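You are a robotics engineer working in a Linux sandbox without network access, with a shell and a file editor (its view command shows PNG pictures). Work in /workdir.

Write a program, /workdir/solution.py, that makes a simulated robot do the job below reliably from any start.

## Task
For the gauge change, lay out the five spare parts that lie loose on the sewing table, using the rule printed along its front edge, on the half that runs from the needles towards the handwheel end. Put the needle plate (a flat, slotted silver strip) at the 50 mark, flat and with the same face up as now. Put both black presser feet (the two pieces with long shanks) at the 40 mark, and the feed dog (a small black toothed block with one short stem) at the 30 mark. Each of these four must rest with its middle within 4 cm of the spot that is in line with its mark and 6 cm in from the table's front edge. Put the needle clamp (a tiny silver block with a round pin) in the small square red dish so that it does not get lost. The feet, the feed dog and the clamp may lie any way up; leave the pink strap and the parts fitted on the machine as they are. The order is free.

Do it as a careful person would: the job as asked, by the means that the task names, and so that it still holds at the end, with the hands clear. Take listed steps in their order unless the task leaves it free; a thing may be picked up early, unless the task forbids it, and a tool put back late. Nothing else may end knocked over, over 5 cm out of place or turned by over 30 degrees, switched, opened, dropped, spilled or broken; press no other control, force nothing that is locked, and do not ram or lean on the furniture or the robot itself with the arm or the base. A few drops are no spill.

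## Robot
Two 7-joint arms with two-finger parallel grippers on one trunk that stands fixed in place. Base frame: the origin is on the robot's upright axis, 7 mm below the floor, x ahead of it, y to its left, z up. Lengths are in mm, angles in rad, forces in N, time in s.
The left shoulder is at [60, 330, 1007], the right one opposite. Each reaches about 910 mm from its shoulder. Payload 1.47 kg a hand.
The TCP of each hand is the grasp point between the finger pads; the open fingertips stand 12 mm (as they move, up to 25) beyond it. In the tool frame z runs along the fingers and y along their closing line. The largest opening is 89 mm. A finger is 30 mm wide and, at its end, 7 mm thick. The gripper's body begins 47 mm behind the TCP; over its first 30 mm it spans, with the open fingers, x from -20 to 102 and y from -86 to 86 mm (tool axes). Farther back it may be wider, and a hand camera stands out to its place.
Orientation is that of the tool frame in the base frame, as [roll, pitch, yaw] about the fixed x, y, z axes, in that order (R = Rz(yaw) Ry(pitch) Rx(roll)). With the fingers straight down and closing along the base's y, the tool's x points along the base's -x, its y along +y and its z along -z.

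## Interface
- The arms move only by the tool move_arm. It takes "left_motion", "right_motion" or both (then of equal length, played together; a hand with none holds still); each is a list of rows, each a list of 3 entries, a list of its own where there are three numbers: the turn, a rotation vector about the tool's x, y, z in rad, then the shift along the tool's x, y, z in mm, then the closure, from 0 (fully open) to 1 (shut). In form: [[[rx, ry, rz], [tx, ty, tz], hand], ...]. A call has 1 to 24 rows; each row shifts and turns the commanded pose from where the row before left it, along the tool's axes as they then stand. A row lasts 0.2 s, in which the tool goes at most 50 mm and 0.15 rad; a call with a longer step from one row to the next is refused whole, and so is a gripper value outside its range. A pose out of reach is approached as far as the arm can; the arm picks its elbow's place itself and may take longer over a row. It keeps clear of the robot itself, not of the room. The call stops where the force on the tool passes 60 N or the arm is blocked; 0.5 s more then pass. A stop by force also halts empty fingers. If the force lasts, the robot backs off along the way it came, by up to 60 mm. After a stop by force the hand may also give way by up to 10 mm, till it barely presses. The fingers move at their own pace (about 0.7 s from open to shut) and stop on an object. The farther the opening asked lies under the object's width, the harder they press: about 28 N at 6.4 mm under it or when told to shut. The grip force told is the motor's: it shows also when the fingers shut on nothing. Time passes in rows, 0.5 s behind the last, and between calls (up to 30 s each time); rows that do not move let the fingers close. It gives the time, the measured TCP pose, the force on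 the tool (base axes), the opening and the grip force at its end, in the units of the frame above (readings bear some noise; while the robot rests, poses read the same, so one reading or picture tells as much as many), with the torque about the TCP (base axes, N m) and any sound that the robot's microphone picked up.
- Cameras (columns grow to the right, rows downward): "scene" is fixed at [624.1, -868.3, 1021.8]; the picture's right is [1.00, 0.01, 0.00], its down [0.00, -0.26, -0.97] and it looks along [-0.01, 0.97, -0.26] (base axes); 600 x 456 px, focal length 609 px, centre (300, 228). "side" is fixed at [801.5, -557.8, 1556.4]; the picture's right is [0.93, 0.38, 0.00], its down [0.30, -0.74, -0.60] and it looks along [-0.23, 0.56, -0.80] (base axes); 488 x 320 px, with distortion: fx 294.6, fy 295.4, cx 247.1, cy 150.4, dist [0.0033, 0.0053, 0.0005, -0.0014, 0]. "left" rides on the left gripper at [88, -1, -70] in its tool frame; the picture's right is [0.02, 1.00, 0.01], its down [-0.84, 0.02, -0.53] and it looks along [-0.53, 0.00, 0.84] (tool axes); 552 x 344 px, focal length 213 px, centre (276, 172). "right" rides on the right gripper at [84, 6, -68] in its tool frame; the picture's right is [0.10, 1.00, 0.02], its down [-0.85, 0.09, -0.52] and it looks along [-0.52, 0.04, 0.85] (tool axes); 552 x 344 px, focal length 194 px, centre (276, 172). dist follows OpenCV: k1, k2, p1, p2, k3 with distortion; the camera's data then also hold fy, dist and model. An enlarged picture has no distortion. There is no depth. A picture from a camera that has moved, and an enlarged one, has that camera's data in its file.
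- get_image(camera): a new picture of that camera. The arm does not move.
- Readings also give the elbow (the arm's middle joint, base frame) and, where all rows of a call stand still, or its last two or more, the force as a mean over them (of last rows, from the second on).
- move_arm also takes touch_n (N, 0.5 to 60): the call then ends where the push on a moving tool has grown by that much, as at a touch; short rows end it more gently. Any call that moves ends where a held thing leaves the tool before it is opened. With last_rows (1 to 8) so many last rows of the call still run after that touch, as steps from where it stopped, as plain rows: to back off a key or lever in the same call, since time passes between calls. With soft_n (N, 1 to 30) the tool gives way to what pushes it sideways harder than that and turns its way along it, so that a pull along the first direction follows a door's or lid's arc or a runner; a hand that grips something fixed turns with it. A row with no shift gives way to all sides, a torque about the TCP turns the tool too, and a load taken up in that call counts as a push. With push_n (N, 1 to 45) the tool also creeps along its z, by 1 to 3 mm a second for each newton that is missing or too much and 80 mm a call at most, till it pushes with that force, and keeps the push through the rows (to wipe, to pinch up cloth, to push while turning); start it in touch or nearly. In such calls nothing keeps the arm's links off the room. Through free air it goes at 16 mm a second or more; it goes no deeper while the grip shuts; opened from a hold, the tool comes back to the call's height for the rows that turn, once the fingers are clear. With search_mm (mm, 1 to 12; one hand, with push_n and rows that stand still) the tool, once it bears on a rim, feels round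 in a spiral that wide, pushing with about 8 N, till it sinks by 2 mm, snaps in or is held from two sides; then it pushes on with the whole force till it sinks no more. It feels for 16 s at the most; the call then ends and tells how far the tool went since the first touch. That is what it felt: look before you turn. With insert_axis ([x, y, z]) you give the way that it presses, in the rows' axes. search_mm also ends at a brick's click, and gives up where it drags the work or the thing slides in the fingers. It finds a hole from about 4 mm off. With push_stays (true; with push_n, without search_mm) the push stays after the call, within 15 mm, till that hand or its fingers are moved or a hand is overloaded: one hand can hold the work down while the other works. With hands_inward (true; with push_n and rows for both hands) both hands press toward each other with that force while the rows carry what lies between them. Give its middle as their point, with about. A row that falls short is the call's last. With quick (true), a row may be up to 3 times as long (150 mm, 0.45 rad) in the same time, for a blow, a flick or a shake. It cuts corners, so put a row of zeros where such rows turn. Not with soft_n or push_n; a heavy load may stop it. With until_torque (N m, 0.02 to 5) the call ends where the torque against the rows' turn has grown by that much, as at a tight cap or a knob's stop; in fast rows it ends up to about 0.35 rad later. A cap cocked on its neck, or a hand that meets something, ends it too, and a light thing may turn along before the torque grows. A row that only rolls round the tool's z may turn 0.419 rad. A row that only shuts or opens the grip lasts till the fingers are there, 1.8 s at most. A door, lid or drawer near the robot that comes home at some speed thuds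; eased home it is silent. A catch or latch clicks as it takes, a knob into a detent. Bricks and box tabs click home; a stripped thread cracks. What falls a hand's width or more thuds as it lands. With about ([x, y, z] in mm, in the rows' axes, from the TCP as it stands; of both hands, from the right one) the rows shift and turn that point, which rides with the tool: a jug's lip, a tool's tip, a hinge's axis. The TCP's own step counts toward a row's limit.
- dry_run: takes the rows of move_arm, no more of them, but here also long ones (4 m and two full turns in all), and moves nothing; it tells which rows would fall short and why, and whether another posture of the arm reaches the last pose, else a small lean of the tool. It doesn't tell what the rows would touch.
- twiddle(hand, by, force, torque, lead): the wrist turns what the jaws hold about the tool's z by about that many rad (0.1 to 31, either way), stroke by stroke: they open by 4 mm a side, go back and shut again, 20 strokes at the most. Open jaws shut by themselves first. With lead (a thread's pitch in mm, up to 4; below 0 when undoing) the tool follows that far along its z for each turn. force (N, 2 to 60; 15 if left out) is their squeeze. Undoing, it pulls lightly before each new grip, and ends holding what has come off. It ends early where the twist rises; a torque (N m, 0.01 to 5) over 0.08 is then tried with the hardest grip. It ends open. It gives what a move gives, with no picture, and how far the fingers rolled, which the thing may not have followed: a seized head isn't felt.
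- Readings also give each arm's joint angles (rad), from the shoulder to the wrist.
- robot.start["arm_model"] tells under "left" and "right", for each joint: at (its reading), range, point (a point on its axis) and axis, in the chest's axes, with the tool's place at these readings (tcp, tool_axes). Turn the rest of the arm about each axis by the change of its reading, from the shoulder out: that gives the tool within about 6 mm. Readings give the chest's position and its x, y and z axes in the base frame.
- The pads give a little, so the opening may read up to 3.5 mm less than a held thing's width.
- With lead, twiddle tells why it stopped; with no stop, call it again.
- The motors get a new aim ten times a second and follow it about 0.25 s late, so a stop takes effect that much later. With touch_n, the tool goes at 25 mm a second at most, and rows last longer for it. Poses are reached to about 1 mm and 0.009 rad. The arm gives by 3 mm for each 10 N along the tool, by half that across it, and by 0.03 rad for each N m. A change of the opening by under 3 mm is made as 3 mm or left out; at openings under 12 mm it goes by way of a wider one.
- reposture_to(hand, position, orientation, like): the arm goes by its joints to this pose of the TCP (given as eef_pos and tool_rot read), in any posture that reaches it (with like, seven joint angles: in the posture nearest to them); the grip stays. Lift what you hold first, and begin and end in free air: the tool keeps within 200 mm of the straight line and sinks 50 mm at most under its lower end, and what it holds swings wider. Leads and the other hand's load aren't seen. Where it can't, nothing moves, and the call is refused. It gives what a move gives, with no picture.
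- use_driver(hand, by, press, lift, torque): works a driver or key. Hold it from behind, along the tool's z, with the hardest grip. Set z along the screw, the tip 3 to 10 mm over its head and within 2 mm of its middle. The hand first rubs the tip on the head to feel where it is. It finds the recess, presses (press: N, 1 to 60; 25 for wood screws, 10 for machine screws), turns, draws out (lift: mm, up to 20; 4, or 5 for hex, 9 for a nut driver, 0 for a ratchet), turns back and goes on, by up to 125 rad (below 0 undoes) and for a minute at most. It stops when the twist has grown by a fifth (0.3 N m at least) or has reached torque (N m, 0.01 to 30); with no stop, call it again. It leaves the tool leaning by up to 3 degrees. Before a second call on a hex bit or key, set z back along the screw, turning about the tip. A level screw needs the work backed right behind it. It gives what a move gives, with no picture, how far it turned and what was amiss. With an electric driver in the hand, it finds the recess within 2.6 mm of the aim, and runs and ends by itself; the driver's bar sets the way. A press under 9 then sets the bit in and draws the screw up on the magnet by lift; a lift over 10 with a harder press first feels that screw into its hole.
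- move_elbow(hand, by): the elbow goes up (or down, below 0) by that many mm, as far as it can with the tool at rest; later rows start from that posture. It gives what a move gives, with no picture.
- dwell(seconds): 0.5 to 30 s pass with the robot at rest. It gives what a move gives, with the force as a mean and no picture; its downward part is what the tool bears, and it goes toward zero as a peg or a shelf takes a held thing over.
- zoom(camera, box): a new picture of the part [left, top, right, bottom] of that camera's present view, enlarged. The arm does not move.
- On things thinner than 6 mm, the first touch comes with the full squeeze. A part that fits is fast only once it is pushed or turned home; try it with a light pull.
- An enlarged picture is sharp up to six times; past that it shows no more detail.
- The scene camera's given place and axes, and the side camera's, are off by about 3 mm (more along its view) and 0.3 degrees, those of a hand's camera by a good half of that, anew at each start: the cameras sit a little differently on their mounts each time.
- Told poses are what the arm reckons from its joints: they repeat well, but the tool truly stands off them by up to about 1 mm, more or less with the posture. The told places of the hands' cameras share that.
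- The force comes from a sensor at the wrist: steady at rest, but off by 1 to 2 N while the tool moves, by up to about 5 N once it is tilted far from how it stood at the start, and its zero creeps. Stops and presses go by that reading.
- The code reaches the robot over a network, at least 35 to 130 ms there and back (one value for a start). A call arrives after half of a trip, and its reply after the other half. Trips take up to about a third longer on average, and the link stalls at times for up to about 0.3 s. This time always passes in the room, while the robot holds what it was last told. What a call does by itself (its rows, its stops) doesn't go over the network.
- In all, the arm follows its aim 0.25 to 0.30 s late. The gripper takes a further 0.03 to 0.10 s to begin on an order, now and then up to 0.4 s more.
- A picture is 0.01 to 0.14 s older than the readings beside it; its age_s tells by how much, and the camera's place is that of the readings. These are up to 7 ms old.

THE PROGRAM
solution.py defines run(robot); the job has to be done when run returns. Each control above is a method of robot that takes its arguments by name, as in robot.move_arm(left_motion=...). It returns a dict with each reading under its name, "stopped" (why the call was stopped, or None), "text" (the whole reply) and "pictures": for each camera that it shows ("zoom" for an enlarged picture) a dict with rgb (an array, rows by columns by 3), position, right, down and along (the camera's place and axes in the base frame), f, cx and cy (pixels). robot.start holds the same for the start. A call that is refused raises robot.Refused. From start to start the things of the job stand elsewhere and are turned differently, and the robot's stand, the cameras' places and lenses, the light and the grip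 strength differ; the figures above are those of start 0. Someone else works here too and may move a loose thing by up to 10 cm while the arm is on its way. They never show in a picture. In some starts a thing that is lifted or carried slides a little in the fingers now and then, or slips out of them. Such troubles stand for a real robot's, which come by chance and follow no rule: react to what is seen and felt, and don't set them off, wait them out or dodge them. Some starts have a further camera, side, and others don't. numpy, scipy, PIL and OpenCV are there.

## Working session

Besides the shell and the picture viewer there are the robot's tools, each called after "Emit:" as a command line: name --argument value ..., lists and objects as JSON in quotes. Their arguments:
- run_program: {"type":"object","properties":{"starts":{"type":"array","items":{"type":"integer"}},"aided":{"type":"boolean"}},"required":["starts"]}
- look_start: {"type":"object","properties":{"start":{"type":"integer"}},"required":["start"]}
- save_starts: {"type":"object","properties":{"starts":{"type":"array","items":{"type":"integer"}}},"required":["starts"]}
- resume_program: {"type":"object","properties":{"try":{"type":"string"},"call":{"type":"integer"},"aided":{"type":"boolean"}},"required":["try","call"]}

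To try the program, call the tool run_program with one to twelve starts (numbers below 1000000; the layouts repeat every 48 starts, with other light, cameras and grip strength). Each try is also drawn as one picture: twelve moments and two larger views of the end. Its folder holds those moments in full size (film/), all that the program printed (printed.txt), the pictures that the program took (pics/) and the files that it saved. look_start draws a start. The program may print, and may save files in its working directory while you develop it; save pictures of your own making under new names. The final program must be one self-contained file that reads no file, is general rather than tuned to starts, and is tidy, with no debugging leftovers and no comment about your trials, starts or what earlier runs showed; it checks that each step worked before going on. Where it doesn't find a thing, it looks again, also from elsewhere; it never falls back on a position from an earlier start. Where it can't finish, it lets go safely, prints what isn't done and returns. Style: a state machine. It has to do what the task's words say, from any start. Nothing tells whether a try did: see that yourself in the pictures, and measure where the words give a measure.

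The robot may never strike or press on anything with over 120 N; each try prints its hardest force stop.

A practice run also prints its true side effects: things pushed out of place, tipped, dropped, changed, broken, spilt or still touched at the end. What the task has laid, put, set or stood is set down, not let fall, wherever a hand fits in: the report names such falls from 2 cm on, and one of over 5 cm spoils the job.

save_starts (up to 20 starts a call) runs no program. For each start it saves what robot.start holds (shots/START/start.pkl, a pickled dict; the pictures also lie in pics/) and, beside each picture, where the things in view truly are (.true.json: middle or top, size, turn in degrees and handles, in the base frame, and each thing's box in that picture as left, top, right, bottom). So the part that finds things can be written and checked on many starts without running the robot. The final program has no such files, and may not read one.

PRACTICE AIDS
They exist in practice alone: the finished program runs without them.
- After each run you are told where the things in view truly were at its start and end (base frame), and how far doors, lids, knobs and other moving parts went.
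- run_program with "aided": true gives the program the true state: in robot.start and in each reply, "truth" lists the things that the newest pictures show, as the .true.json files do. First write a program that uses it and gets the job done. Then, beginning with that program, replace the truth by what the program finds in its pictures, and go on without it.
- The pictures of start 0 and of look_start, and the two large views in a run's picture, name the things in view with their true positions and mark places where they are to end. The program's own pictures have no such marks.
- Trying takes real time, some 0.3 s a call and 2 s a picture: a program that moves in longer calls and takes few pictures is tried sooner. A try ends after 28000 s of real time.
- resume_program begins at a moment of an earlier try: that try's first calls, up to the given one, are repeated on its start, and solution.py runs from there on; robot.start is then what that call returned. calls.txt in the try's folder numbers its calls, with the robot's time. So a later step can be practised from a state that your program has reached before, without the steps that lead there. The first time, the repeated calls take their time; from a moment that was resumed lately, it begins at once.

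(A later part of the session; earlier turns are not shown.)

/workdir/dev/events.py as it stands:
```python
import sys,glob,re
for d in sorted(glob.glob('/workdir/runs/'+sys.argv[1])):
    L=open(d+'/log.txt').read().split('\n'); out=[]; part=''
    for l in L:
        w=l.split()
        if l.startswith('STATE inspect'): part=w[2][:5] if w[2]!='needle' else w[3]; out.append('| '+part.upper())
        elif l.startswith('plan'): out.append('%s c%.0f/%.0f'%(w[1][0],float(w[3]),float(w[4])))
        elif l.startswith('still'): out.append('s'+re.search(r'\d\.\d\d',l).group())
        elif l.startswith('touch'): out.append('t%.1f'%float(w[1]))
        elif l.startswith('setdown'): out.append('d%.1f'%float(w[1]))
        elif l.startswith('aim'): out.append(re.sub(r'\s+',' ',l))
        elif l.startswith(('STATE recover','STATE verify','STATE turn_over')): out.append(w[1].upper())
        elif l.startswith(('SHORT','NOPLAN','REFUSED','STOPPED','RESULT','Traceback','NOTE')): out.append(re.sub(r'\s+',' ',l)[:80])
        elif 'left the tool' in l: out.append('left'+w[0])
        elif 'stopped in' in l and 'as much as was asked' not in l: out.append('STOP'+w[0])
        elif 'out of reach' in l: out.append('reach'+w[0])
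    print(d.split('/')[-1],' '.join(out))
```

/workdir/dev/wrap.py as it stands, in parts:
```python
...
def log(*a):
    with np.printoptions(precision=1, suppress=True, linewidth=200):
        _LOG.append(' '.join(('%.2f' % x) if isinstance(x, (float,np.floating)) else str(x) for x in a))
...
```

Emit:
run_program --starts '[1,9,10,11,12,13,14,15]' --aided true

```text
start 1: the program ran to its end; ended at 318 s after 150 calls; force stops 0; side effects: none; picture: runs/013_start1/film.png
truly, at the start (base frame, mm): three eighths needle plate middle [676.0, -131.0, 771.0], turned -128.0 degrees; 50 cm mark of the table rule top [637.0, -418.0, 769.0], turned -93.0 degrees; three eighths outer presser foot middle [703.0, -61.0, 778.0], turned -92.0 degrees; 40 cm mark of the table rule top [643.0, -315.0, 769.0], turned -93.0 degrees; three eighths inner presser foot middle [682.0, -59.0, 785.0], turned -95.0 degrees; three eighths feed dog middle [677.0, 14.0, 774.0], turned -86.0 degrees; 30 cm mark of the table rule top [649.0, -213.0, 769.0], turned -93.0 degrees; three eighths needle clamp middle [710.0, 46.0, 773.0], turned -27.0 degrees; screw dish top [706.0, 488.0, 774.0], turned -82.0 degrees; bobbin winder lever middle [798.0, -279.0, 1002.0], turned to 0.0 degrees (shut 0.0, open 25.0); handwheel middle [797.0, -356.0, 933.0], turned to 0.0 degrees (shut 0.0, open 360.0); reverse lever middle [750.0, -308.0, 840.0], turned to -0.0 degrees (shut 0.0, open 24.0); winder spindle middle [803.0, -253.0, 1000.0], turned to 0.0 degrees (shut 0.0, open 360.0); stitch length dial middle [739.0, -211.0, 821.0], turned to 0.0 degrees (shut -192.0, open 135.0); right tension knob middle [760.0, 76.0, 892.0], turned to 0.0 degrees (shut -120.0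, open 120.0); left tension knob middle [762.0, 113.0, 884.0], turned to 0.0 degrees (shut -120.0, open 120.0)
truly, at the end (base frame, mm): three eighths needle plate middle [639.0, -418.0, 771.0], turned -127.0 degrees; 50 cm mark of the table rule top [637.0, -418.0, 769.0], turned -93.0 degrees; three eighths outer presser foot middle [648.0, -330.0, 778.0], turned -93.0 degrees; 40 cm mark of the table rule top [643.0, -315.0, 769.0], turned -93.0 degrees; three eighths inner presser foot middle [646.0, -290.0, 778.0], turned 166.0 degrees; three eighths feed dog middle [649.0, -214.0, 774.0], turned -100.0 degrees; 30 cm mark of the table rule top [649.0, -213.0, 769.0], turned -93.0 degrees; three eighths needle clamp middle [707.0, 487.0, 777.0], turned -27.0 degrees; screw dish top [706.0, 488.0, 774.0], turned -82.0 degrees; three eighths presser foot sole middle [622.0, -326.0, 783.0], turned to 26.5 degrees (shut -4.0, open 27.0); screw dish middle [706.0, 488.0, 777.0], turned -82.0 degrees; handwheel middle [797.0, -356.0, 933.0], turned to 0.0 degrees (shut 0.0, open 360.0); reverse lever middle [750.0, -308.0, 840.0], turned to -0.0 degrees (shut 0.0, open 24.0); speed knob middle [783.0, -487.0, 794.0], turned to 0.0 degrees (shut -70.0, open 70.0); power switch middle [784.0, -554.0, 810.0], turned to -13.0 degrees (shut -13.0, open 13.0); bobbin winder lever middle [798.0, -279.0, 1002.0], turned to 0.0 degrees (shut 0.0, open 25.0)
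truly, parts that move: bobbin winder lever turns from 0 (shut) to 25 (open) degrees: 0 at the start, 0 to 0 on the way, 0 at the end; handwheel turns from 0 (shut) to 360 (open) degrees: 0 at the start, 0 to 0 on the way, 0 at the end; reverse lever turns from 0 (shut) to 24 (open) degrees: -0 at the start, -0 to -0 on the way, -0 at the end; winder spindle turns from 0 (shut) to 360 (open) degrees: 0 at the start, 0 to 0 on the way, 0 at the end; stitch length dial turns from -192 (shut) to 135 (open) degrees: 0 at the start, 0 to 0 on the way, 0 at the end; right tension knob turns from -120 (shut) to 120 (open) degrees: 0 at the start, 0 to 0 on the way, 0 at the end; left tension knob turns from -120 (shut) to 120 (open) degrees: 0 at the start, 0 to 0 on the way, 0 at the end; speed knob turns from -70 (shut) to 70 (open) degrees: 0 at the start, 0 to 0 on the way, 0 at the end
All five parts are laid out.

start 9: the program ran to its end; ended at 439 s after 203 calls; force stops 0; side effects: three eighths needle plate was let fall 5 cm into its place; picture: runs/013_start9/film.png
truly, at the start (base frame, mm): three eighths needle plate middle [701.0, 24.0, 704.0], turned 62.0 degrees; 50 cm mark of the table rule top [726.0, -224.0, 702.0], turned -85.0 degrees; three eighths outer presser foot middle [741.0, 101.0, 710.0], turned -84.0 degrees; 40 cm mark of the table rule top [719.0, -132.0, 702.0], turned -85.0 degrees; three eighths inner presser foot middle [721.0, 101.0, 717.0], turned -87.0 degrees; three eighths feed dog middle [708.0, 166.0, 706.0], turned -79.0 degrees; 30 cm mark of the table rule top [711.0, -40.0, 702.0], turned -85.0 degrees; three eighths needle clamp middle [734.0, 198.0, 706.0], turned -19.0 degrees; screw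 dish top [742.0, 551.0, 706.0], turned -121.0 degrees; thread take-up link middle [794.0, 220.0, 875.0], turned to 0.0 degrees (shut 0.0, open 52.0); right tension knob middle [774.0, 231.0, 813.0], turned to 0.0 degrees (shut -120.0, open 120.0); left tension knob middle [772.0, 264.0, 806.0], turned to 0.0 degrees (shut -120.0, open 120.0); bobbin winder lever middle [852.0, -81.0, 911.0], turned to 0.0 degrees (shut 0.0, open 25.0); winder spindle middle [853.0, -57.0, 909.0], turned to 0.0 degrees (shut 0.0, open 360.0); three eighths presser foot sole middle [717.0, 101.0, 715.0], turned to 27.0 degrees (shut -4.0, open 27.0); reverse lever middle [813.0, -112.0, 766.0], turned to -0.0 degrees (shut 0.0, open 24.0)
truly, at the end (base frame, mm): three eighths needle plate middle [726.0, -224.0, 704.0], turned 51.0 degrees; 50 cm mark of the table rule top [726.0, -224.0, 702.0], turned -85.0 degrees; three eighths outer presser foot middle [724.0, -147.0, 710.0], turned -87.0 degrees; 40 cm mark of the table rule top [719.0, -132.0, 702.0], turned -85.0 degrees; three eighths inner presser foot middle [717.0, -106.0, 710.0], turned -159.0 degrees; three eighths feed dog middle [702.0, -15.0, 706.0], turned -98.0 degrees; 30 cm mark of the table rule top [711.0, -40.0, 702.0], turned -85.0 degrees; screw dish top [743.0, 551.0, 706.0], turned -121.0 degrees; screw dish middle [743.0, 551.0, 709.0], turned -121.0 degrees; left tension knob middle [772.0, 264.0, 806.0], turned to 0.0 degrees (shut -120.0, open 120.0); right tension knob middle [774.0, 231.0, 813.0], turned to 0.0 degrees (shut -120.0, open 120.0)
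truly, parts that move: thread take-up link turns from 0 (shut) to 52 (open) degrees: 0 at the start, 0 to 0 on the way, 0 at the end; right tension knob turns from -120 (shut) to 120 (open) degrees: 0 at the start, 0 to 0 on the way, 0 at the end; left tension knob turns from -120 (shut) to 120 (open) degrees: 0 at the start, 0 to 0 on the way, 0 at the end; bobbin winder lever turns from 0 (shut) to 25 (open) degrees: 0 at the start, 0 to 0 on the way, 0 at the end; winder spindle turns from 0 (shut) to 360 (open) degrees: 0 at the start, 0 to 0 on the way, 0 at the end; three eighths presser foot sole turns from -4 (shut) to 27 (open) degrees: 27 at the start, 26.4 to 27 on the way, 26.4 at the end; reverse lever turns from 0 (shut) to 24 (open) degrees: -0 at the start, -0 to -0 on the way, -0 at the end; stitch length dial turns from -192 (shut) to 135 (open) degrees: 0 at the start, 0 to 0 on the way, 0 at the end
All five parts are laid out.

start 10: the program ran to its end; ended at 319 s after 156 calls; force stops 0; side effects: none; picture: runs/013_start10/film.png
truly, at the start (base frame, mm): three eighths needle plate middle [661.0, -96.0, 714.0], turned -165.0 degrees; 50 cm mark of the table rule top [673.0, -335.0, 712.0], turned -93.0 degrees; three eighths outer presser foot middle [729.0, -10.0, 720.0], turned -91.0 degrees; 40 cm mark of the table rule top [678.0, -242.0, 712.0], turned -93.0 degrees; three eighths inner presser foot middle [710.0, -9.0, 726.0], turned -94.0 degrees; three eighths feed dog middle [705.0, 58.0, 716.0], turned -86.0 degrees; 30 cm mark of the table rule top [682.0, -149.0, 712.0], turned -93.0 degrees; three eighths needle clamp middle [734.0, 87.0, 715.0], turned -27.0 degrees; screw dish top [747.0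, 292.0, 716.0], turned -27.0 degrees; bobbin winder lever middle [818.0, -207.0, 924.0], turned to 0.0 degrees (shut 0.0, open 25.0); reverse lever middle [774.0, -234.0, 776.0], turned to -0.0 degrees (shut 0.0, open 24.0); winder spindle middle [822.0, -183.0, 922.0], turned to 0.0 degrees (shut 0.0, open 360.0); handwheel middle [818.0, -278.0, 861.0], turned to 0.0 degrees (shut 0.0, open 360.0); stitch length dial middle [763.0, -146.0, 760.0], turned to 0.0 degrees (shut -192.0, open 135.0); three eighths presser foot sole middle [706.0, -8.0, 725.0], turned to 27.0 degrees (shut -4.0, open 27.0); speed knob middle [806.0, -397.0, 735.0], turned to 0.0 degrees (shut -70.0, open 70.0)
truly, at the end (base frame, mm): three eighths needle plate middle [675.0, -336.0, 714.0], turned -165.0 degrees; 50 cm mark of the table rule top [673.0, -335.0, 712.0], turned -93.0 degrees; three eighths outer presser foot middle [682.0, -257.0, 720.0], turned -81.0 degrees; 40 cm mark of the table rule top [678.0, -242.0, 712.0], turned -93.0 degrees; three eighths inner presser foot middle [679.0, -221.0, 720.0], turned 176.0 degrees; three eighths feed dog middle [672.0, -135.0, 716.0], turned -119.0 degrees; 30 cm mark of the table rule top [682.0, -149.0, 712.0], turned -93.0 degrees; three eighths needle clamp middle [749.0, 298.0, 719.0], turned 9.0 degrees; screw dish top [747.0, 292.0, 716.0], turned -27.0 degrees; three eighths presser foot sole middle [658.0, -259.0, 725.0], turned to 26.5 degrees (shut -4.0, open 27.0); power switch middle [808.0, -458.0, 749.0], turned to -13.0 degrees (shut -13.0, open 13.0); screw dish middle [747.0, 292.0, 719.0], turned -27.0 degrees; speed knob middle [806.0, -397.0, 735.0], turned to 0.0 degrees (shut -70.0, open 70.0); handwheel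 middle [818.0, -278.0, 861.0], turned to 0.0 degrees (shut 0.0, open 360.0)
truly, parts that move: bobbin winder lever turns from 0 (shut) to 25 (open) degrees: 0 at the start, 0 to 0 on the way, 0 at the end; reverse lever turns from 0 (shut) to 24 (open) degrees: -0 at the start, -0 to -0 on the way, -0 at the end; winder spindle turns from 0 (shut) to 360 (open) degrees: 0 at the start, 0 to 0 on the way, 0 at the end; handwheel turns from 0 (shut) to 360 (open) degrees: 0 at the start, 0 to 0 on the way, 0 at the end; stitch length dial turns from -192 (shut) to 135 (open) degrees: 0 at the start, 0 to 0 on the way, 0 at the end; three eighths presser foot sole turns from -4 (shut) to 27 (open) degrees: 27 at the start, 26.5 to 27 on the way, 26.5 at the end; speed knob turns from -70 (shut) to 70 (open) degrees: 0 at the start, 0 to 0 on the way, 0 at the end; power switch turns from -13 (shut) to 13 (open) degrees: -13 at the start, -13 to -13 on the way, -13 at the end
All five parts are laid out.

start 11: the program ran to its end; ended at 356 s after 167 calls; force stops 0; side effects: none; picture: runs/013_start11/film.png
truly, at the start (base frame, mm): three eighths needle plate middle [697.0, -169.0, 788.0], turned 141.0 degrees; 50 cm mark of the table rule top [649.0, -445.0, 786.0], turned -93.0 degrees; three eighths outer presser foot middle [716.0, -85.0, 794.0], turned -92.0 degrees; 40 cm mark of the table rule top [655.0, -342.0, 786.0], turned -93.0 degrees; three eighths inner presser foot middle [695.0, -83.0, 802.0], turned -95.0 degrees; three eighths feed dog middle [690.0, -8.0, 790.0], turned -87.0 degrees; 30 cm mark of the table rule top [661.0, -238.0, 786.0], turned -93.0 degrees; three eighths needle clamp middle [723.0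, 24.0, 790.0], turned -27.0 degrees; screw dish top [810.0, 371.0, 790.0], turned -33.0 degrees; thread take-up link middle [794.0, 39.0, 981.0], turned to 0.0 degrees (shut 0.0, open 52.0); right tension knob middle [774.0, 54.0, 911.0], turned to 0.0 degrees (shut -120.0, open 120.0); bobbin winder lever middle [812.0, -306.0, 1021.0], turned to 0.0 degrees (shut 0.0, open 25.0); winder spindle middle [817.0, -279.0, 1019.0], turned to 0.0 degrees (shut 0.0, open 360.0); stitch key middle [780.0, 4.0, 925.0], slid to -0.0 (shut 0.0, open 3.0); left tension knob middle [776.0, 92.0, 902.0], turned to 0.0 degrees (shut -120.0, open 120.0); lamp key middle [779.0, -18.0, 925.0], slid to -0.0 (shut 0.0, open 3.0)
truly, at the end (base frame, mm): three eighths needle plate middle [650.0, -447.0, 788.0], turned 140.0 degrees; 50 cm mark of the table rule top [649.0, -445.0, 786.0], turned -93.0 degrees; three eighths outer presser foot middle [662.0, -358.0, 794.0], turned -98.0 degrees; 40 cm mark of the table rule top [655.0, -342.0, 786.0], turned -93.0 degrees; three eighths inner presser foot middle [664.0, -315.0, 794.0], turned 163.0 degrees; three eighths feed dog middle [662.0, -238.0, 791.0], turned -101.0 degrees; 30 cm mark of the table rule top [661.0, -238.0, 786.0], turned -93.0 degrees; three eighths needle clamp middle [810.0, 371.0, 794.0], turned 3.0 degrees; screw dish top [811.0, 371.0, 790.0], turned -33.0 degrees; three eighths presser foot sole middle [637.0, -353.0, 800.0], turned to 27.0 degrees (shut -4.0, open 27.0); reverse lever middle [763.0, -335.0, 857.0], turned to -0.0 degrees (shut 0.0, open 24.0); handwheel middle [810.0, -384.0, 952.0], turned to 0.0 degrees (shut 0.0, open 360.0); speed knob middle [796.0, -517.0, 811.0], turned to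 0.0 degrees (shut -70.0, open 70.0); bobbin winder lever middle [812.0, -306.0, 1021.0], turned to 0.0 degrees (shut 0.0, open 25.0); power switch middle [797.0, -584.0, 827.0], turned to -13.0 degrees (shut -13.0, open 13.0); winder spindle middle [817.0, -279.0, 1019.0], turned to 0.0 degrees (shut 0.0, open 360.0)
truly, parts that move: thread take-up link turns from 0 (shut) to 52 (open) degrees: 0 at the start, 0 to 0 on the way, 0 at the end; right tension knob turns from -120 (shut) to 120 (open) degrees: 0 at the start, 0 to 0 on the way, 0 at the end; bobbin winder lever turns from 0 (shut) to 25 (open) degrees: 0 at the start, 0 to 0 on the way, 0 at the end; winder spindle turns from 0 (shut) to 360 (open) degrees: 0 at the start, 0 to 0 on the way, 0 at the end; stitch key slides from 0 (shut) to 3 (open) mm: -0 at the start, -0 to -0 on the way, -0 at the end; left tension knob turns from -120 (shut) to 120 (open) degrees: 0 at the start, 0 to 0 on the way, 0 at the end; lamp key slides from 0 (shut) to 3 (open) mm: -0 at the start, -0 to -0 on the way, -0 at the end; stitch length dial turns from -192 (shut) to 135 (open) degrees: 0 at the start, 0 to 0 on the way, 0 at the end
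All five parts are laid out.

start 12: the program ran to its end; ended at 342 s after 171 calls; force stops 0; side effects: none; picture: runs/013_start12/film.png
truly, at the start (base frame, mm): three eighths needle plate middle [695.0, -127.0, 799.0], turned -103.0 degrees; 50 cm mark of the table rule top [666.0, -406.0, 798.0], turned -96.0 degrees; three eighths outer presser foot middle [751.0, -47.0, 806.0], turned -95.0 degrees; 40 cm mark of the table rule top [677.0, -302.0, 798.0], turned -96.0 degrees; three eighths inner presser foot middle [729.0, -44.0, 814.0], turned -98.0 degrees; three eighths feed dog middle [728.0, 31.0, 802.0], turned -89.0 degrees; 30 cm mark of the table rule top [688.0, -198.0, 798.0], turned -96.0 degrees; three eighths needle clamp middle [763.0, 61.0, 801.0], turned -30.0 degrees; screw dish top [803.0, 303.0, 802.0], turned 146.0 degrees; reverse lever middle [786.0, -300.0, 869.0], turned to -0.0 degrees (shut 0.0, open 24.0); handwheel middle [831.0, -352.0, 964.0], turned to 0.0 degrees (shut 0.0, open 360.0); bobbin winder lever middle [836.0, -273.0, 1034.0], turned to 0.0 degrees (shut 0.0, open 25.0); stitch length dial middle [779.0, -201.0, 851.0], turned to 0.0 degrees (shut -192.0, open 135.0); winder spindle middle [842.0, -247.0, 1032.0], turned to 0.0 degrees (shut 0.0, open 360.0); three eighths presser foot sole middle [725.0, -43.0, 812.0], turned to 27.0 degrees (shut -4.0, open 27.0); speed knob middle [810.0, -484.0, 823.0], turned to 0.0 degrees (shut -70.0, open 70.0)
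truly, at the end (base frame, mm): three eighths needle plate middle [668.0, -389.0, 799.0], turned -117.0 degrees; 50 cm mark of the table rule top [666.0, -406.0, 798.0], turned -96.0 degrees; three eighths outer presser foot middle [681.0, -315.0, 806.0], turned -84.0 degrees; 40 cm mark of the table rule top [677.0, -302.0, 798.0], turned -96.0 degrees; three eighths inner presser foot middle [682.0, -275.0, 806.0], turned 176.0 degrees; three eighths feed dog middle [690.0, -198.0, 802.0], turned -101.0 degrees; 30 cm mark of the table rule top [688.0, -198.0, 798.0], turned -96.0 degrees; three eighths needle clamp middle [804.0, 303.0, 806.0], turned -37.0 degrees; screw dish top [803.0, 303.0, 802.0], turned 146.0 degrees; three eighths presser foot sole middle [655.0, -316.0, 812.0], turned to 23.9 degrees (shut -4.0, open 27.0); handwheel middle [831.0, -352.0, 964.0], turned to 0.0 degrees (shut 0.0, open 360.0); power switch middle [808.0, -552.0, 839.0], turned to -13.0 degrees (shut -13.0, open 13.0); reverse lever middle [786.0, -300.0, 869.0], turned to -0.0 degrees (shut 0.0, open 24.0); speed knob middle [810.0, -484.0, 823.0], turned to 0.0 degrees (shut -70.0, open 70.0)
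truly, parts that move: reverse lever turns from 0 (shut) to 24 (open) degrees: -0 at the start, -0 to -0 on the way, -0 at the end; handwheel turns from 0 (shut) to 360 (open) degrees: 0 at the start, 0 to 0 on the way, 0 at the end; bobbin winder lever turns from 0 (shut) to 25 (open) degrees: 0 at the start, 0 to 0 on the way, 0 at the end; stitch length dial turns from -192 (shut) to 135 (open) degrees: 0 at the start, 0 to 0 on the way, 0 at the end; winder spindle turns from 0 (shut) to 360 (open) degrees: 0 at the start, 0 to 0 on the way, 0 at the end; three eighths presser foot sole turns from -4 (shut) to 27 (open) degrees: 27 at the start, 23.9 to 27 on the way, 23.9 at the end; speed knob turns from -70 (shut) to 70 (open) degrees: 0 at the start, 0 to 0 on the way, 0 at the end; power switch turns from -13 (shut) to 13 (open) degrees: -13 at the start, -13 to -13 on the way, -13 at the end
All five parts are laid out.

start 13: the program ran to its end; ended at 437 s after 208 calls; force stops 0; side effects: none; picture: runs/013_start13/film.png
truly, at the start (base frame, mm): three eighths needle plate middle [651.0, 40.0, 790.0], turned 162.0 degrees; 50 cm mark of the table rule top [726.0, -284.0, 788.0], turned -84.0 degrees; three eighths outer presser foot middle [735.0, 80.0, 796.0], turned -83.0 degrees; 40 cm mark of the table rule top [716.0, -182.0, 788.0], turned -84.0 degrees; three eighths inner presser foot middle [714.0, 79.0, 804.0], turned -86.0 degrees; three eighths feed dog middle [697.0, 151.0, 792.0], turned -77.0 degrees; 30 cm mark of the table rule top [706.0, -79.0, 788.0], turned -84.0 degrees; three eighths needle clamp middle [725.0, 188.0, 792.0], turned -18.0 degrees; screw dish top [719.0, 395.0, 792.0], turned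 -49.0 degrees; right tension knob middle [770.0, 226.0, 912.0], turned to 0.0 degrees (shut -120.0, open 120.0); thread take-up link middle [792.0, 214.0, 981.0], turned to 0.0 degrees (shut 0.0, open 52.0); left tension knob middle [766.0, 263.0, 904.0], turned to 0.0 degrees (shut -120.0, open 120.0); stitch key middle [784.0, 178.0, 927.0], slid to -0.0 (shut 0.0, open 3.0); lamp key middle [786.0, 156.0, 927.0], slid to -0.0 (shut 0.0, open 3.0); three eighths presser foot sole middle [709.0, 79.0, 802.0], turned to 27.0 degrees (shut -4.0, open 27.0); denim strap middle [669.0, 252.0, 705.0], its own corners [[402.0, 319.0, 551.0], [387.0, 247.0, 551.0], [993.0, 229.0, 789.0], [988.0, 303.0, 789.0]], 81% lying open
truly, at the end (base frame, mm): three eighths needle plate middle [727.0, -285.0, 790.0], turned 176.0 degrees; 50 cm mark of the table rule top [726.0, -284.0, 788.0], turned -84.0 degrees; three eighths outer presser foot middle [716.0, -169.0, 796.0], turned -105.0 degrees; 40 cm mark of the table rule top [716.0, -182.0, 788.0], turned -84.0 degrees; three eighths inner presser foot middle [719.0, -203.0, 797.0], turned -171.0 degrees; three eighths feed dog middle [693.0, -66.0, 792.0], turned -110.0 degrees; 30 cm mark of the table rule top [706.0, -79.0, 788.0], turned -84.0 degrees; three eighths needle clamp middle [719.0, 394.0, 796.0], turned -19.0 degrees; screw dish top [719.0, 395.0, 792.0], turned -49.0 degrees; screw dish middle [719.0, 395.0, 795.0], turned -49.0 degrees; left tension knob middle [766.0, 263.0, 904.0], turned to 0.0 degrees (shut -120.0, open 120.0); right tension knob middle [770.0, 226.0, 912.0], turned to 0.0 degrees (shut -120.0, open 120.0); thread take-up link middle [792.0, 214.0, 981.0], turned to 0.0 degrees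 (shut 0.0, open 52.0)
truly, parts that move: right tension knob turns from -120 (shut) to 120 (open) degrees: 0 at the start, 0 to 0 on the way, 0 at the end; thread take-up link turns from 0 (shut) to 52 (open) degrees: 0 at the start, 0 to 0 on the way, 0 at the end; left tension knob turns from -120 (shut) to 120 (open) degrees: 0 at the start, 0 to 0 on the way, 0 at the end; stitch key slides from 0 (shut) to 3 (open) mm: -0 at the start, -0 to -0 on the way, -0 at the end; lamp key slides from 0 (shut) to 3 (open) mm: -0 at the start, -0 to -0 on the way, -0 at the end; three eighths presser foot sole turns from -4 (shut) to 27 (open) degrees: 27 at the start, 26.9 to 27 on the way, 27 at the end; stitch length dial turns from -192 (shut) to 135 (open) degrees: 0 at the start, 0 to 0 on the way, 0 at the end; reverse lever turns from 0 (shut) to 24 (open) degrees: -0 at the start, -0 to -0 on the way, -0 at the end
All five parts are laid out.

start 14: the program ran to its end; ended at 433 s after 207 calls; force stops 0; side effects: none; picture: runs/013_start14/film.png
truly, at the start (base frame, mm): three eighths needle plate middle [678.0, 16.0, 713.0], turned -95.0 degrees; 50 cm mark of the table rule top [723.0, -272.0, 712.0], turned -84.0 degrees; three eighths outer presser foot middle [727.0, 62.0, 719.0], turned -82.0 degrees; 40 cm mark of the table rule top [712.0, -178.0, 712.0], turned -84.0 degrees; three eighths inner presser foot middle [707.0, 61.0, 726.0], turned -85.0 degrees; three eighths feed dog middle [691.0, 127.0, 716.0], turned -77.0 degrees; 30 cm mark of the table rule top [701.0, -84.0, 712.0], turned -84.0 degrees; three eighths needle clamp middle [716.0, 161.0, 715.0], turned -18.0 degrees; screw dish top [806.0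, 402.0, 716.0], turned 140.0 degrees; bobbin winder lever middle [847.0, -121.0, 926.0], turned to 0.0 degrees (shut 0.0, open 25.0); winder spindle middle [847.0, -96.0, 924.0], turned to 0.0 degrees (shut 0.0, open 360.0); reverse lever middle [808.0, -154.0, 777.0], turned to -0.0 degrees (shut 0.0, open 24.0); handwheel middle [858.0, -191.0, 863.0], turned to 0.0 degrees (shut 0.0, open 360.0); stitch length dial middle [782.0, -68.0, 760.0], turned to 0.0 degrees (shut -192.0, open 135.0); thread take-up link middle [777.0, 186.0, 889.0], turned to 0.0 degrees (shut 0.0, open 52.0); three eighths presser foot sole middle [703.0, 61.0, 725.0], turned to 27.0 degrees (shut -4.0, open 27.0)
truly, at the end (base frame, mm): three eighths needle plate middle [725.0, -272.0, 713.0], turned -102.0 degrees; 50 cm mark of the table rule top [723.0, -272.0, 712.0], turned -84.0 degrees; three eighths outer presser foot middle [719.0, -193.0, 719.0], turned -82.0 degrees; 40 cm mark of the table rule top [712.0, -178.0, 712.0], turned -84.0 degrees; three eighths inner presser foot middle [710.0, -156.0, 719.0], turned -179.0 degrees; three eighths feed dog middle [691.0, -76.0, 716.0], turned -112.0 degrees; 30 cm mark of the table rule top [701.0, -84.0, 712.0], turned -84.0 degrees; three eighths needle clamp middle [804.0, 403.0, 719.0], turned -19.0 degrees; screw dish top [803.0, 404.0, 716.0], turned 139.0 degrees; left tension knob middle [753.0, 230.0, 818.0], turned to 0.0 degrees (shut -120.0, open 120.0); screw dish middle [803.0, 404.0, 719.0], turned 139.0 degrees; three eighths presser foot sole middle [695.0, -194.0, 725.0], turned to 26.3 degrees (shut -4.0, open 27.0); right tension knob middle [757.0, 196.0, 825.0], turned to 0.0 degrees (shut -120.0, open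 120.0)
truly, parts that move: bobbin winder lever turns from 0 (shut) to 25 (open) degrees: 0 at the start, 0 to 0 on the way, 0 at the end; winder spindle turns from 0 (shut) to 360 (open) degrees: 0 at the start, 0 to 0 on the way, 0 at the end; reverse lever turns from 0 (shut) to 24 (open) degrees: -0 at the start, -0 to -0 on the way, -0 at the end; handwheel turns from 0 (shut) to 360 (open) degrees: 0 at the start, 0 to 0 on the way, 0 at the end; stitch length dial turns from -192 (shut) to 135 (open) degrees: 0 at the start, 0 to 0 on the way, 0 at the end; thread take-up link turns from 0 (shut) to 52 (open) degrees: 0 at the start, 0 to 0 on the way, 0 at the end; three eighths presser foot sole turns from -4 (shut) to 27 (open) degrees: 27 at the start, 26.2 to 27 on the way, 26.3 at the end; lamp key slides from 0 (shut) to 3 (open) mm: -0 at the start, -0 to -0 on the way, -0 at the end
All five parts are laid out.

start 15: the program ran to its end; ended at 407 s after 200 calls; force stops 0; side effects: none; picture: runs/013_start15/film.png
truly, at the start (base frame, mm): three eighths needle plate middle [734.0, 2.0, 739.0], turned 171.0 degrees; 50 cm mark of the table rule top [731.0, -257.0, 737.0], turned -84.0 degrees; three eighths outer presser foot middle [739.0, 82.0, 745.0], turned -83.0 degrees; 40 cm mark of the table rule top [722.0, -162.0, 737.0], turned -84.0 degrees; three eighths inner presser foot middle [720.0, 81.0, 752.0], turned -86.0 degrees; three eighths feed dog middle [704.0, 149.0, 742.0], turned -77.0 degrees; 30 cm mark of the table rule top [712.0, -66.0, 737.0], turned -84.0 degrees; three eighths needle clamp middle [730.0, 183.0, 741.0], turned -18.0 degrees; screw dish top [715.0, 446.0, 741.0], turned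 -4.0 degrees; left tension knob middle [768.0, 253.0, 845.0], turned to 0.0 degrees (shut -120.0, open 120.0); right tension knob middle [772.0, 218.0, 853.0], turned to 0.0 degrees (shut -120.0, open 120.0); thread take-up link middle [792.0, 207.0, 918.0], turned to 0.0 degrees (shut 0.0, open 52.0); stitch key middle [785.0, 173.0, 867.0], slid to -0.0 (shut 0.0, open 3.0); lamp key middle [787.0, 153.0, 867.0], slid to -0.0 (shut 0.0, open 3.0); screw dish middle [715.0, 446.0, 745.0], turned -4.0 degrees; three eighths presser foot sole middle [715.0, 81.0, 751.0], turned to 27.0 degrees (shut -4.0, open 27.0)
truly, at the end (base frame, mm): three eighths needle plate middle [733.0, -258.0, 739.0], turned 171.0 degrees; 50 cm mark of the table rule top [731.0, -257.0, 737.0], turned -84.0 degrees; three eighths outer presser foot middle [729.0, -178.0, 745.0], turned -95.0 degrees; 40 cm mark of the table rule top [722.0, -162.0, 737.0], turned -84.0 degrees; three eighths inner presser foot middle [726.0, -135.0, 745.0], turned -171.0 degrees; three eighths feed dog middle [701.0, -62.0, 742.0], turned -110.0 degrees; 30 cm mark of the table rule top [712.0, -66.0, 737.0], turned -84.0 degrees; three eighths needle clamp middle [713.0, 447.0, 745.0], turned -17.0 degrees; screw dish top [713.0, 448.0, 741.0], turned -4.0 degrees; screw dish middle [713.0, 448.0, 745.0], turned -4.0 degrees; left tension knob middle [768.0, 253.0, 845.0], turned to 0.0 degrees (shut -120.0, open 120.0); right tension knob middle [772.0, 218.0, 853.0], turned to 0.0 degrees (shut -120.0, open 120.0)
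truly, parts that move: left tension knob turns from -120 (shut) to 120 (open) degrees: 0 at the start, 0 to 0 on the way, 0 at the end; right tension knob turns from -120 (shut) to 120 (open) degrees: 0 at the start, 0 to 0 on the way, 0 at the end; thread take-up link turns from 0 (shut) to 52 (open) degrees: 0 at the start, 0 to 0 on the way, 0 at the end; stitch key slides from 0 (shut) to 3 (open) mm: -0 at the start, -0 to -0 on the way, -0 at the end; lamp key slides from 0 (shut) to 3 (open) mm: -0 at the start, -0 to -0 on the way, -0 at the end; three eighths presser foot sole turns from -4 (shut) to 27 (open) degrees: 27 at the start, 26.6 to 27 on the way, 26.9 at the end; bobbin winder lever turns from 0 (shut) to 25 (open) degrees: 0 at the start, 0 to 0 on the way, 0 at the end; winder spindle turns from 0 (shut) to 360 (open) degrees: 0 at the start, 0 to 0 on the way, 0 at the end
All five parts are laid out.
```

```bash
cd /workdir && python3 dev/events.py '013*'; grep -h "^elbow" runs/013*/log.txt | head -12; awk '/STATE inspect needle plate/{p=1} /STATE inspect outer/{p=0} p' runs/013_start9/log.txt | grep -v -E "scores|metal|black|  pic|STATE" | sed -E 's/j7 \[[^]]*\] el [0-9]+//' | cut -c1-200
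```

```text
013_start1 | PLATE r c0/0 s0.76 t-1.2 d-1.3 | OUTER r c1/1 s0.90 t-0.8 d0.2 | INNER r c0/0 s0.71 t-1.6 d-0.3 | FEED r c0/0 s0.99 t-1.4 d-0.3 | CLAMP l c7/7 s0.41 t-0.1 aim [-0.7 -2.2] d-0.1 VERIFY RESULT OK plate 2 outer 16 inner 25 dog 1 clamp 1 calls 150
013_start10 | PLATE r c0/0 s0.81 t-0.0 d-0.1 | OUTER r c1/1 s0.98 t0.5 d1.2 | INNER r c0/0 s0.98 t0.3 d1.3 | FEED l c1/1 s1.11 t1.1 d2.1 | CLAMP l c5/5 s0.54 t1.8 left#129 aim [-1.6 2.5] d3.0 VERIFY RESULT OK plate 2 outer 16 inner 21 dog 17 clamp 6 calls 156
013_start11 SHORT [ 3.3 2.2 -0.6] -0.35 [-0.2 -0.1] | PLATE r c2/2 s0.82 t1.1 left#31 RECOVER | PLATE r c1/1 s0.90 t1.3 d1.4 | OUTER r c1/1 s0.88 t1.9 d3.2 | INNER r c0/0 s0.81 t1.2 d2.1 | FEED r c0/0 s1.04 t1.0 d2.4 | CLAMP l c4/4 s0.53 t2.1 aim [-0.8 2.6] d2.2 VERIFY RESULT OK plate 2 outer 17 inner 28 dog 1 clamp 1 calls 167
013_start12 | PLATE r c0/0 s0.74 t3.0 left#32 RECOVER | PLATE r c0/0 s0.77 t3.0 left#47 RECOVER | PLATE | OUTER r c1/1 s0.99 t3.5 d5.0 | INNER r c0/0 s0.91 t3.0 d7.3 | FEED r c1/1 s1.08 t3.4 d5.0 | CLAMP l c4/4 s0.31 t3.9 aim [-2.6 5.1] d4.4 VERIFY RESULT OK plate 17 outer 14 inner 27 dog 2 clamp 1 calls 171
013_start13 | PLATE r c0/0 s0.04 | PLATE r c0/0 s0.73 t-0.2 d-0.1 | OUTER l c2/2 s1.16 t1.2 d1.8 | INNER r c1/1 s1.03 t0.6 d2.6 | OUTER | FEED l c1/1 s1.02 t0.2 left#129 d1.6 | CLAMP l c5/5 s0.46 t1.4 aim [-1.8 0.7] d0.9 | INNER VERIFY RESULT OK plate 1 outer 13 inner 21 dog 18 clamp 1 calls 208
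013_start14 | PLATE r c1/1 s0.72 t0.1 | PLATE r c1/1 s0.74 t-0.0 left#66 RECOVER | PLATE r c1/1 s0.75 t0.1 d0.4 | OUTER r c1/1 s1.08 t0.8 d1.6 | INNER r c1/1 s1.17 t1.2 d4.2 | FEED l c1/1 s1.02 t1.3 d2.8 | CLAMP l c8/8 s0.40 t2.4 aim [-3.1 2.1] d2.2 VERIFY RESULT OK plate 2 outer 17 inner 22 dog 13 clamp 1 calls 207
013_start15 | PLATE r c4/4 s0.84 t3.9 d4.2 | OUTER l c1/1 SHORT [ 3.1 -1. 0.1] 0.24 [-0. 0.2] s1.13 t3.8 left#52 d4.5 | OUTER r c0/0 s0.70 t3.1 d3.8 | INNER r c1/1 s1.05 t3.8 d4.6 | FEED l c1/1 s1.03 t3.1 d4.2 | CLAMP l c7/7 s0.32 t4.4 aim [-5.5 3.6] d4.1 | INNER VERIFY RESULT OK plate 2 outer 17 inner 27 dog 12 clamp 1 calls 200
013_start9 | PLATE r c2/2 s0.74 t-0.6 RECOVER left#31 | PLATE r c3/3 s0.65 t0.0 RECOVER | PLATE | OUTER l c1/1 s1.13 t0.0 d0.9 | OUTER r c0/0 s0.71 t-1.4 d-0.6 | INNER r c1/1 s1.11 t-0.5 d-0.0 | FEED l c0/0 s0.85 t-0.3 RECOVER | FEED l c0/0 s0.79 t-0.7 left#152 d5.8 | CLAMP l c7/7 s0.35 t-0.0 aim [-0.1 -0.7] d-0.4 VERIFY RESULT OK plate 0 outer 16 inner 26 dog 27 clamp 1 calls 203
elbow right [ 0.2  0.7  0.6  1.6 -0.5  0.7  1. ] [ 0.3  0.6  0.4  1.6 -0.4  0.7  0.9] [256.1, -243.9, 1213.9] None 192.00
   #22 48s r 4  [638.1, 70.7, 816.9] F [-0.2, 0.4, -0.1] g 88.80 0.20  
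   #24 50s r 5  [647.0, -20.7, 816.8] F [-0.1, 0.1, 0.2] g 88.80 0.10  
found {'needle p': [211.0, -5.0]}
plan right cost 1.68 1.68 turn 90.00 yaw 331.84 331.84 lean [10.6 -5.7] [10.6 -5.7] w 19.33 31.33 to [460.2   0. ] lift 8.00
   #26 57s r 23  [703.4, 23.4, 772.7] F [-0.2, 0.5, 0.2] g 30.80 0.20  
still needle plate 0.74 [-0.4 -1.2] 0.66
   #28 61s r 21 {'touch_n': 2.5} [703.9, 23.0, 730.2] F [0.0, 0.2, 0.6] g 30.80 0.00  stopped in row 16 (right hand): the force on the tool changed by as much as was asked; the commanded pose now lies
touch -0.56 None
   #29 67s r 2  [703.9, 23.1, 730.5] F [0.1, 0.7, 0.9] g 18.80 4.40  
     TRUE ghths needle plate [210.  -6.  -0.] -> [211.  -6.   8.] yaw 62.00 tilt 0
   #30 69s r 6  [703.8, 23.0, 738.1] F [-0.1, 0.3, -0.4] g 18.80 3.60  
     TRUE ghths needle plate [211.  -6.   8.] -> [207.  -3.  -0.] yaw 51.00 tilt 0
   #31 70s r 6  [703.9, 22.7, 780.2] F [0.0, 0.2, -0.1] g 16.80 0.10  stopped in row 5 (right hand): the held thing left the tool; the commanded pose is now the measured one
   #32 75s r 21  [654.8, 39.4, 815.7] F [-0.1, 0.2, 0.0] g 88.80 0.10  
   #34 76s r 5  [663.1, -52.5, 814.4] F [0.1, 0.1, -0.4] g 88.80 0.10  
found {'needle p': [207.0, -2.0]}
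plan right cost 3.35 3.35 turn 90.00 yaw 141.04 141.04 lean [ 18.7 -15.1] [ 18.7 -15.1] w 19.33 31.33 to [460.2   0. ] lift 8.00
   #36 82s r 13  [704.9, 28.5, 774.3] F [0.1, 0.3, -0.1] g 31.60 0.10  
still needle plate 0.65 [-0.1  0.2] 0.63
   #38 86s r 21 {'touch_n': 2.5} [704.0, 29.4, 731.6] F [0.3, 0.2, 0.5] g 31.60 0.10  stopped in row 15 (right hand): the force on the tool changed by as much as was asked; the commanded pose now lies
touch 0.03 -0.56
   #39 92s r 2  [704.0, 29.4, 732.0] F [0.3, 0.0, 1.3] g 18.80 4.10  
     TRUE ghths needle plate [207.  -3.  -0.] -> [207.  -2.   7.] yaw 51.00 tilt 0
   #40 94s r 6  [704.5, 29.1, 738.6] F [0.2, 0.0, -0.4] g 18.80 4.40  
     TRUE ghths needle plate [207.  -2.   7.] -> [461.   1.   7.] yaw 51.00 tilt 0
   #41 98s r 22  [727.4, -223.5, 739.4] F [0.3, 0.0, -0.1] g 18.80 3.70  
     TRUE ghths needle plate [461.   1.   7.] -> [461.   1.  49.] yaw 51.00 tilt 0
   #42 100s r 6  [727.7, -223.9, 781.2] F [0.2, 0.0, 0.0] g 18.80 4.50  
     TRUE ghths needle plate [461.   1.  49.] -> [461.  -1.  -0.] yaw 51.00 tilt 0
   #43 102s r 8  [683.7, -255.7, 816.8] F [0.1, 0.0, 0.0] g 88.80 0.10  
   #45 104s r 5  [676.3, -163.6, 817.1] F [0.4, -0.1, -0.2] g 88.80 0.00  
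found {'needle p': [460.0, -0.0]}
```

```bash
cd /workdir && cat > dev/seg.sh <<'E'
# seg.sh run 'start regex' 'end regex' : grips only
awk -v a="$2" -v b="$3" '$0~a{p=1} $0~b{p=0} p' runs/$1/log.txt | grep -v -E "scores|metal|black|  pic|STATE|^still|g 88\.|^touch|^setdown|^dish" | sed -E 's/j7 \[[^]]*\] el [0-9]+//; s/stopped in row ([0-9]+) \([a-z ]*\): the force on the tool changed.*/T\1/; s/stopped in row ([0-9]+) \([a-z ]*\): the held thing left.*/LEFT\1/; s/\{.touch_n.: 2.5\}//' | cut -c1-${4:-170}
E
for s in 11 12 14; do echo == $s; sh dev/seg.sh 013_start$s 'STATE inspect needle plate' 'STATE inspect outer'; done
```

```text
== 11
found {'needle p': [240.0, 31.0]}
plan right cost 1.88 1.88 turn 90.00 yaw 50.86 50.86 lean [0. 0.] [0. 0.] w 21.85 27.85 to [520.3   0. ] lift 8.00
   #26 58s r 21  [697.8, -167.9, 851.9] F [0.1, -0.1, 0.1] g 28.10 0.10  
   #28 61s r 21  [697.2, -168.2, 811.1] F [0.1, 0.0, 0.6] g 28.10 0.00  T15
   #29 63s r 2  [697.2, -168.1, 811.3] F [0.2, 0.0, 0.2] g 21.20 18.10  
     TRUE ghths needle plate [241.  30.   3.] -> [240.  31.  10.] yaw 141.00 tilt 0
   #30 65s r 6  [697.8, -168.0, 818.7] F [0.1, 0.0, -0.4] g 21.20 18.30  
     TRUE ghths needle plate [240.  31.  10.] -> [457.   3.   3.] yaw 141.00 tilt 0
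   #31 69s r 24  [655.4, -409.6, 819.4] F [-0.2, 0.1, 0.0] g 20.00 0.00  LEFT19
   #32 71s r 6  [655.0, -409.8, 861.4] F [0.1, 0.1, 0.0] g 20.00 0.10  
found {'needle p': [456.0, 3.0]}
found {'needle p': [457.0, 3.0]}
plan right cost 0.52 0.52 turn 90.00 yaw 50.91 50.91 lean [0. 0.] [0. 0.] w 21.85 33.85 to [520.3   0. ] lift 8.00
   #42 91s r 24  [657.1, -383.0, 852.3] F [0.1, 0.1, 0.3] g 33.60 0.00  
   #43 92s r 1  [656.9, -383.1, 852.4] F [0.0, -0.3, 0.1] g 33.60 0.00  
   #45 96s r 21  [657.6, -381.9, 810.9] F [0.0, -0.1, 0.2] g 33.60 0.40  T14
   #46 97s r 2  [658.2, -382.0, 811.4] F [-0.3, -0.3, 2.7] g 21.20 18.50  
     TRUE ghths needle plate [457.   3.   3.] -> [458.   2.  10.] yaw 141.00 tilt 0
   #47 99s r 6  [657.2, -382.7, 818.6] F [0.0, -0.2, -0.3] g 21.20 18.10  
     TRUE ghths needle plate [458.   2.  10.] -> [521.  -1.  11.] yaw 141.00 tilt 0
   #48 101s r 8  [649.6, -445.6, 819.5] F [-0.1, -0.1, -0.2] g 21.20 18.30  
     TRUE ghths needle plate [521.  -1.  11.] -> [521.  -0.   3.] yaw 140.00 tilt 0
   #49 104s r 14  [650.7, -446.3, 811.6] F [0.1, -0.2, 0.3] g 21.20 18.60  T9
   #50 105s r 2  [650.7, -446.4, 811.6] F [0.0, -0.1, 0.1] g 28.40 0.00  
   #51 107s r 6  [650.8, -446.1, 853.9] F [-0.1, 0.0, -0.1] g 28.40 0.10  
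found {'needle p': [521.0, 0.0]}
== 12
found {'needle p': [242.0, -3.0]}
plan right cost 0.00 0.00 turn 90.00 yaw 346.71 336.71 lean [ 0. -0.] [0. 0.] w 21.94 33.94 to [522.3   0. ] lift 8.00
   #25 56s r 24  [692.1, -128.4, 864.1] F [-0.1, 0.2, 0.3] g 34.40 0.10  
   #26 57s r 3  [694.9, -126.8, 861.8] F [0.0, 0.0, -0.1] g 34.40 0.00  
   #28 60s r 21  [694.6, -127.0, 822.0] F [-0.1, 0.2, 0.4] g 34.40 0.10  T13
   #29 62s r 11  [695.2, -127.1, 822.2] F [0.0, 0.1, 0.5] g 34.40 0.10  T4
   #30 63s r 2  [695.5, -127.0, 822.8] F [0.4, 0.4, 2.0] g 21.60 18.10  
     TRUE ghths needle plate [242.  -3.   4.] -> [242.  -4.  11.] yaw -103.00 tilt 1
   #31 65s r 6  [694.7, -127.0, 829.9] F [0.0, 0.0, -0.4] g 21.60 18.00  
     TRUE ghths needle plate [242.  -4.  11.] -> [378.  -4.   4.] yaw -105.00 tilt 0
   #32 68s r 22  [678.5, -285.0, 830.7] F [0.3, -0.3, 0.0] g 19.90 0.10  LEFT12
   #33 70s r 6  [678.8, -284.7, 872.7] F [0.2, 0.0, -0.1] g 19.90 0.00  
found {'needle p': [378.0, -4.0]}
found {'needle p': [378.0, -3.0]}
plan right cost 0.00 0.00 turn 90.00 yaw 344.47 334.47 lean [ 0. -0.] [0. 0.] w 21.94 33.94 to [522.3   0. ] lift 8.00
   #42 88s r 24  [679.1, -262.4, 862.0] F [-0.2, 0.0, 0.0] g 33.60 0.10  
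   #44 92s r 20  [679.4, -262.3, 822.2] F [0.1, 0.1, 0.5] g 33.60 0.10  T14
   #45 93s r 2  [679.5, -262.1, 822.7] F [-0.9, -0.2, 2.7] g 21.60 18.10  
     TRUE ghths needle plate [378.  -4.   4.] -> [378.  -4.  12.] yaw -105.00 tilt 2
   #46 95s r 6  [679.1, -262.7, 830.0] F [0.2, 0.2, -0.3] g 21.60 18.40  
     TRUE ghths needle plate [378.  -4.  12.] -> [505.  -1.   4.] yaw -117.00 tilt 0
   #47 98s r 13  [666.9, -405.0, 831.3] F [-0.2, 0.1, 0.1] g 19.90 0.10  LEFT12
   #48 100s r 6  [666.8, -404.7, 873.4] F [-0.1, 0.0, 0.0] g 19.90 0.10  
found {'needle p': [505.0, 0.0]}
found {'needle p': [505.0, -1.0]}
== 14
found {'needle p': [181.0, -13.0]}
plan right cost 0.92 0.92 turn 90.00 yaw 354.89 354.89 lean [ 0. -0.] [0. 0.] w 19.81 25.81 to [471.6   0. ] lift 8.00
   #36 81s r 24  [677.4, 15.8, 778.5] F [0.3, -0.2, 0.1] g 26.10 0.00  
   #37 82s r 2  [677.7, 15.4, 779.3] F [0.1, -0.3, -0.1] g 26.10 0.00  
     TRUE ghths needle plate [180. -13.   1.] -> [264.  -4.   1.] yaw -101.00 tilt 0
   #39 86s r 21  [678.8, 15.8, 736.8] F [-0.2, -0.6, 0.2] g 26.10 0.00  T15
   #40 88s r 2  [678.8, 15.9, 736.9] F [-0.2, -0.2, 0.2] g 18.00 0.00  
   #41 89s r 2  [678.8, 15.9, 736.9] F [0.1, -0.4, 0.0] g 13.90 0.00  
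   #42 90s r 2  [678.8, 15.9, 736.9] F [0.1, -0.4, 0.0] g 10.70 0.20  
   #43 91s r 2  [678.8, 15.9, 736.9] F [-0.1, -0.3, 0.0] g 8.70 0.00  
   #44 92s r 2  [678.8, 15.9, 736.9] F [0.0, -0.4, 0.1] g 4.10 0.10  
   #45 94s r 2  [678.8, 15.9, 736.9] F [0.1, -0.3, 0.0] g 0.00 22.70  
   #46 95s r 2  [678.8, 15.9, 736.9] F [0.2, -0.4, 0.0] g 0.00 22.80  
   #47 96s r 2  [678.7, 15.9, 736.8] F [0.2, -0.5, 0.1] g 26.10 0.00  
   #48 98s r 6  [678.2, 15.9, 778.9] F [0.4, -0.2, -0.2] g 26.10 0.10  
found {}
found {'feed dog': [77.0, 12.0], 'outer pr': [140.0, 30.0], 'needle p': [264.0, -4.0], 'needle c': [41.0, 42.0]}
found {'needle p': [264.0, -4.0]}
plan right cost 1.34 1.34 turn 90.00 yaw 348.90 348.90 lean [ 0. -0.] [0. 0.] w 19.81 31.81 to [471.6   0. ] lift 8.00
   #61 127s r 23  [695.8, -65.5, 779.8] F [0.1, -0.1, -0.2] g 31.60 0.10  
   #63 130s r 21  [697.4, -65.7, 736.4] F [0.3, -0.4, 0.3] g 31.60 0.10  T15
   #64 132s r 2  [697.7, -65.6, 736.9] F [-0.4, -0.2, 2.7] g 19.70 16.80  
     TRUE ghths needle plate [263.  -3.   1.] -> [263.  -6.   9.] yaw -101.00 tilt 0
   #65 134s r 6  [695.7, -65.3, 744.4] F [0.1, -0.2, -0.3] g 19.70 15.90  
     TRUE ghths needle plate [263.  -6.   9.] -> [293.  -7.   1.] yaw -102.00 tilt 0
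   #66 136s r 17  [705.1, -140.0, 744.0] F [0.4, -0.2, -0.2] g 17.10 0.10  LEFT7
   #67 138s r 6  [704.8, -140.0, 785.8] F [0.2, -0.1, -0.3] g 17.10 0.00  
found {'needle p': [293.0, -7.0]}
found {'needle p': [293.0, -7.0]}
plan right cost 1.27 1.27 turn 90.00 yaw 347.55 347.55 lean [ 0. -0.] [0. 0.] w 19.81 31.81 to [471.6   0. ] lift 8.00
   #77 160s r 24  [693.6, -96.9, 782.8] F [0.4, -0.2, 0.0] g 31.90 0.10  
   #78 162s r 4  [697.5, -95.5, 779.4] F [0.1, -0.4, -0.2] g 31.90 0.00  
   #80 166s r 21  [696.8, -95.1, 736.5] F [0.2, -0.3, 0.2] g 31.90 0.00  T16
   #81 167s r 2  [697.3, -95.1, 736.9] F [0.2, -0.4, 2.2] g 19.70 17.50  
     TRUE ghths needle plate [293.  -7.   1.] -> [293.  -8.   9.] yaw -102.00 tilt 0
   #82 169s r 6  [696.2, -95.2, 744.8] F [0.3, -0.5, -0.6] g 19.70 17.90  
     TRUE ghths needle plate [293.  -8.   9.] -> [472.  -1.   9.] yaw -102.00 tilt 0
   #83 173s r 15  [722.6, -271.9, 744.5] F [0.3, -0.3, -0.6] g 19.70 18.00  
     TRUE ghths needle plate [472.  -1.   9.] -> [472.   1.   1.] yaw -102.00 tilt 0
   #84 175s r 14  [725.2, -272.3, 737.2] F [0.2, -0.3, 0.6] g 19.70 18.00  T10
   #85 176s r 2  [724.1, -272.5, 737.1] F [0.4, -0.2, -0.2] g 26.70 0.10  
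   #86 178s r 6  [724.0, -271.6, 779.0] F [0.1, -0.4, -0.3] g 26.70 0.20  
found {'needle p': [472.0, 1.0]}
```

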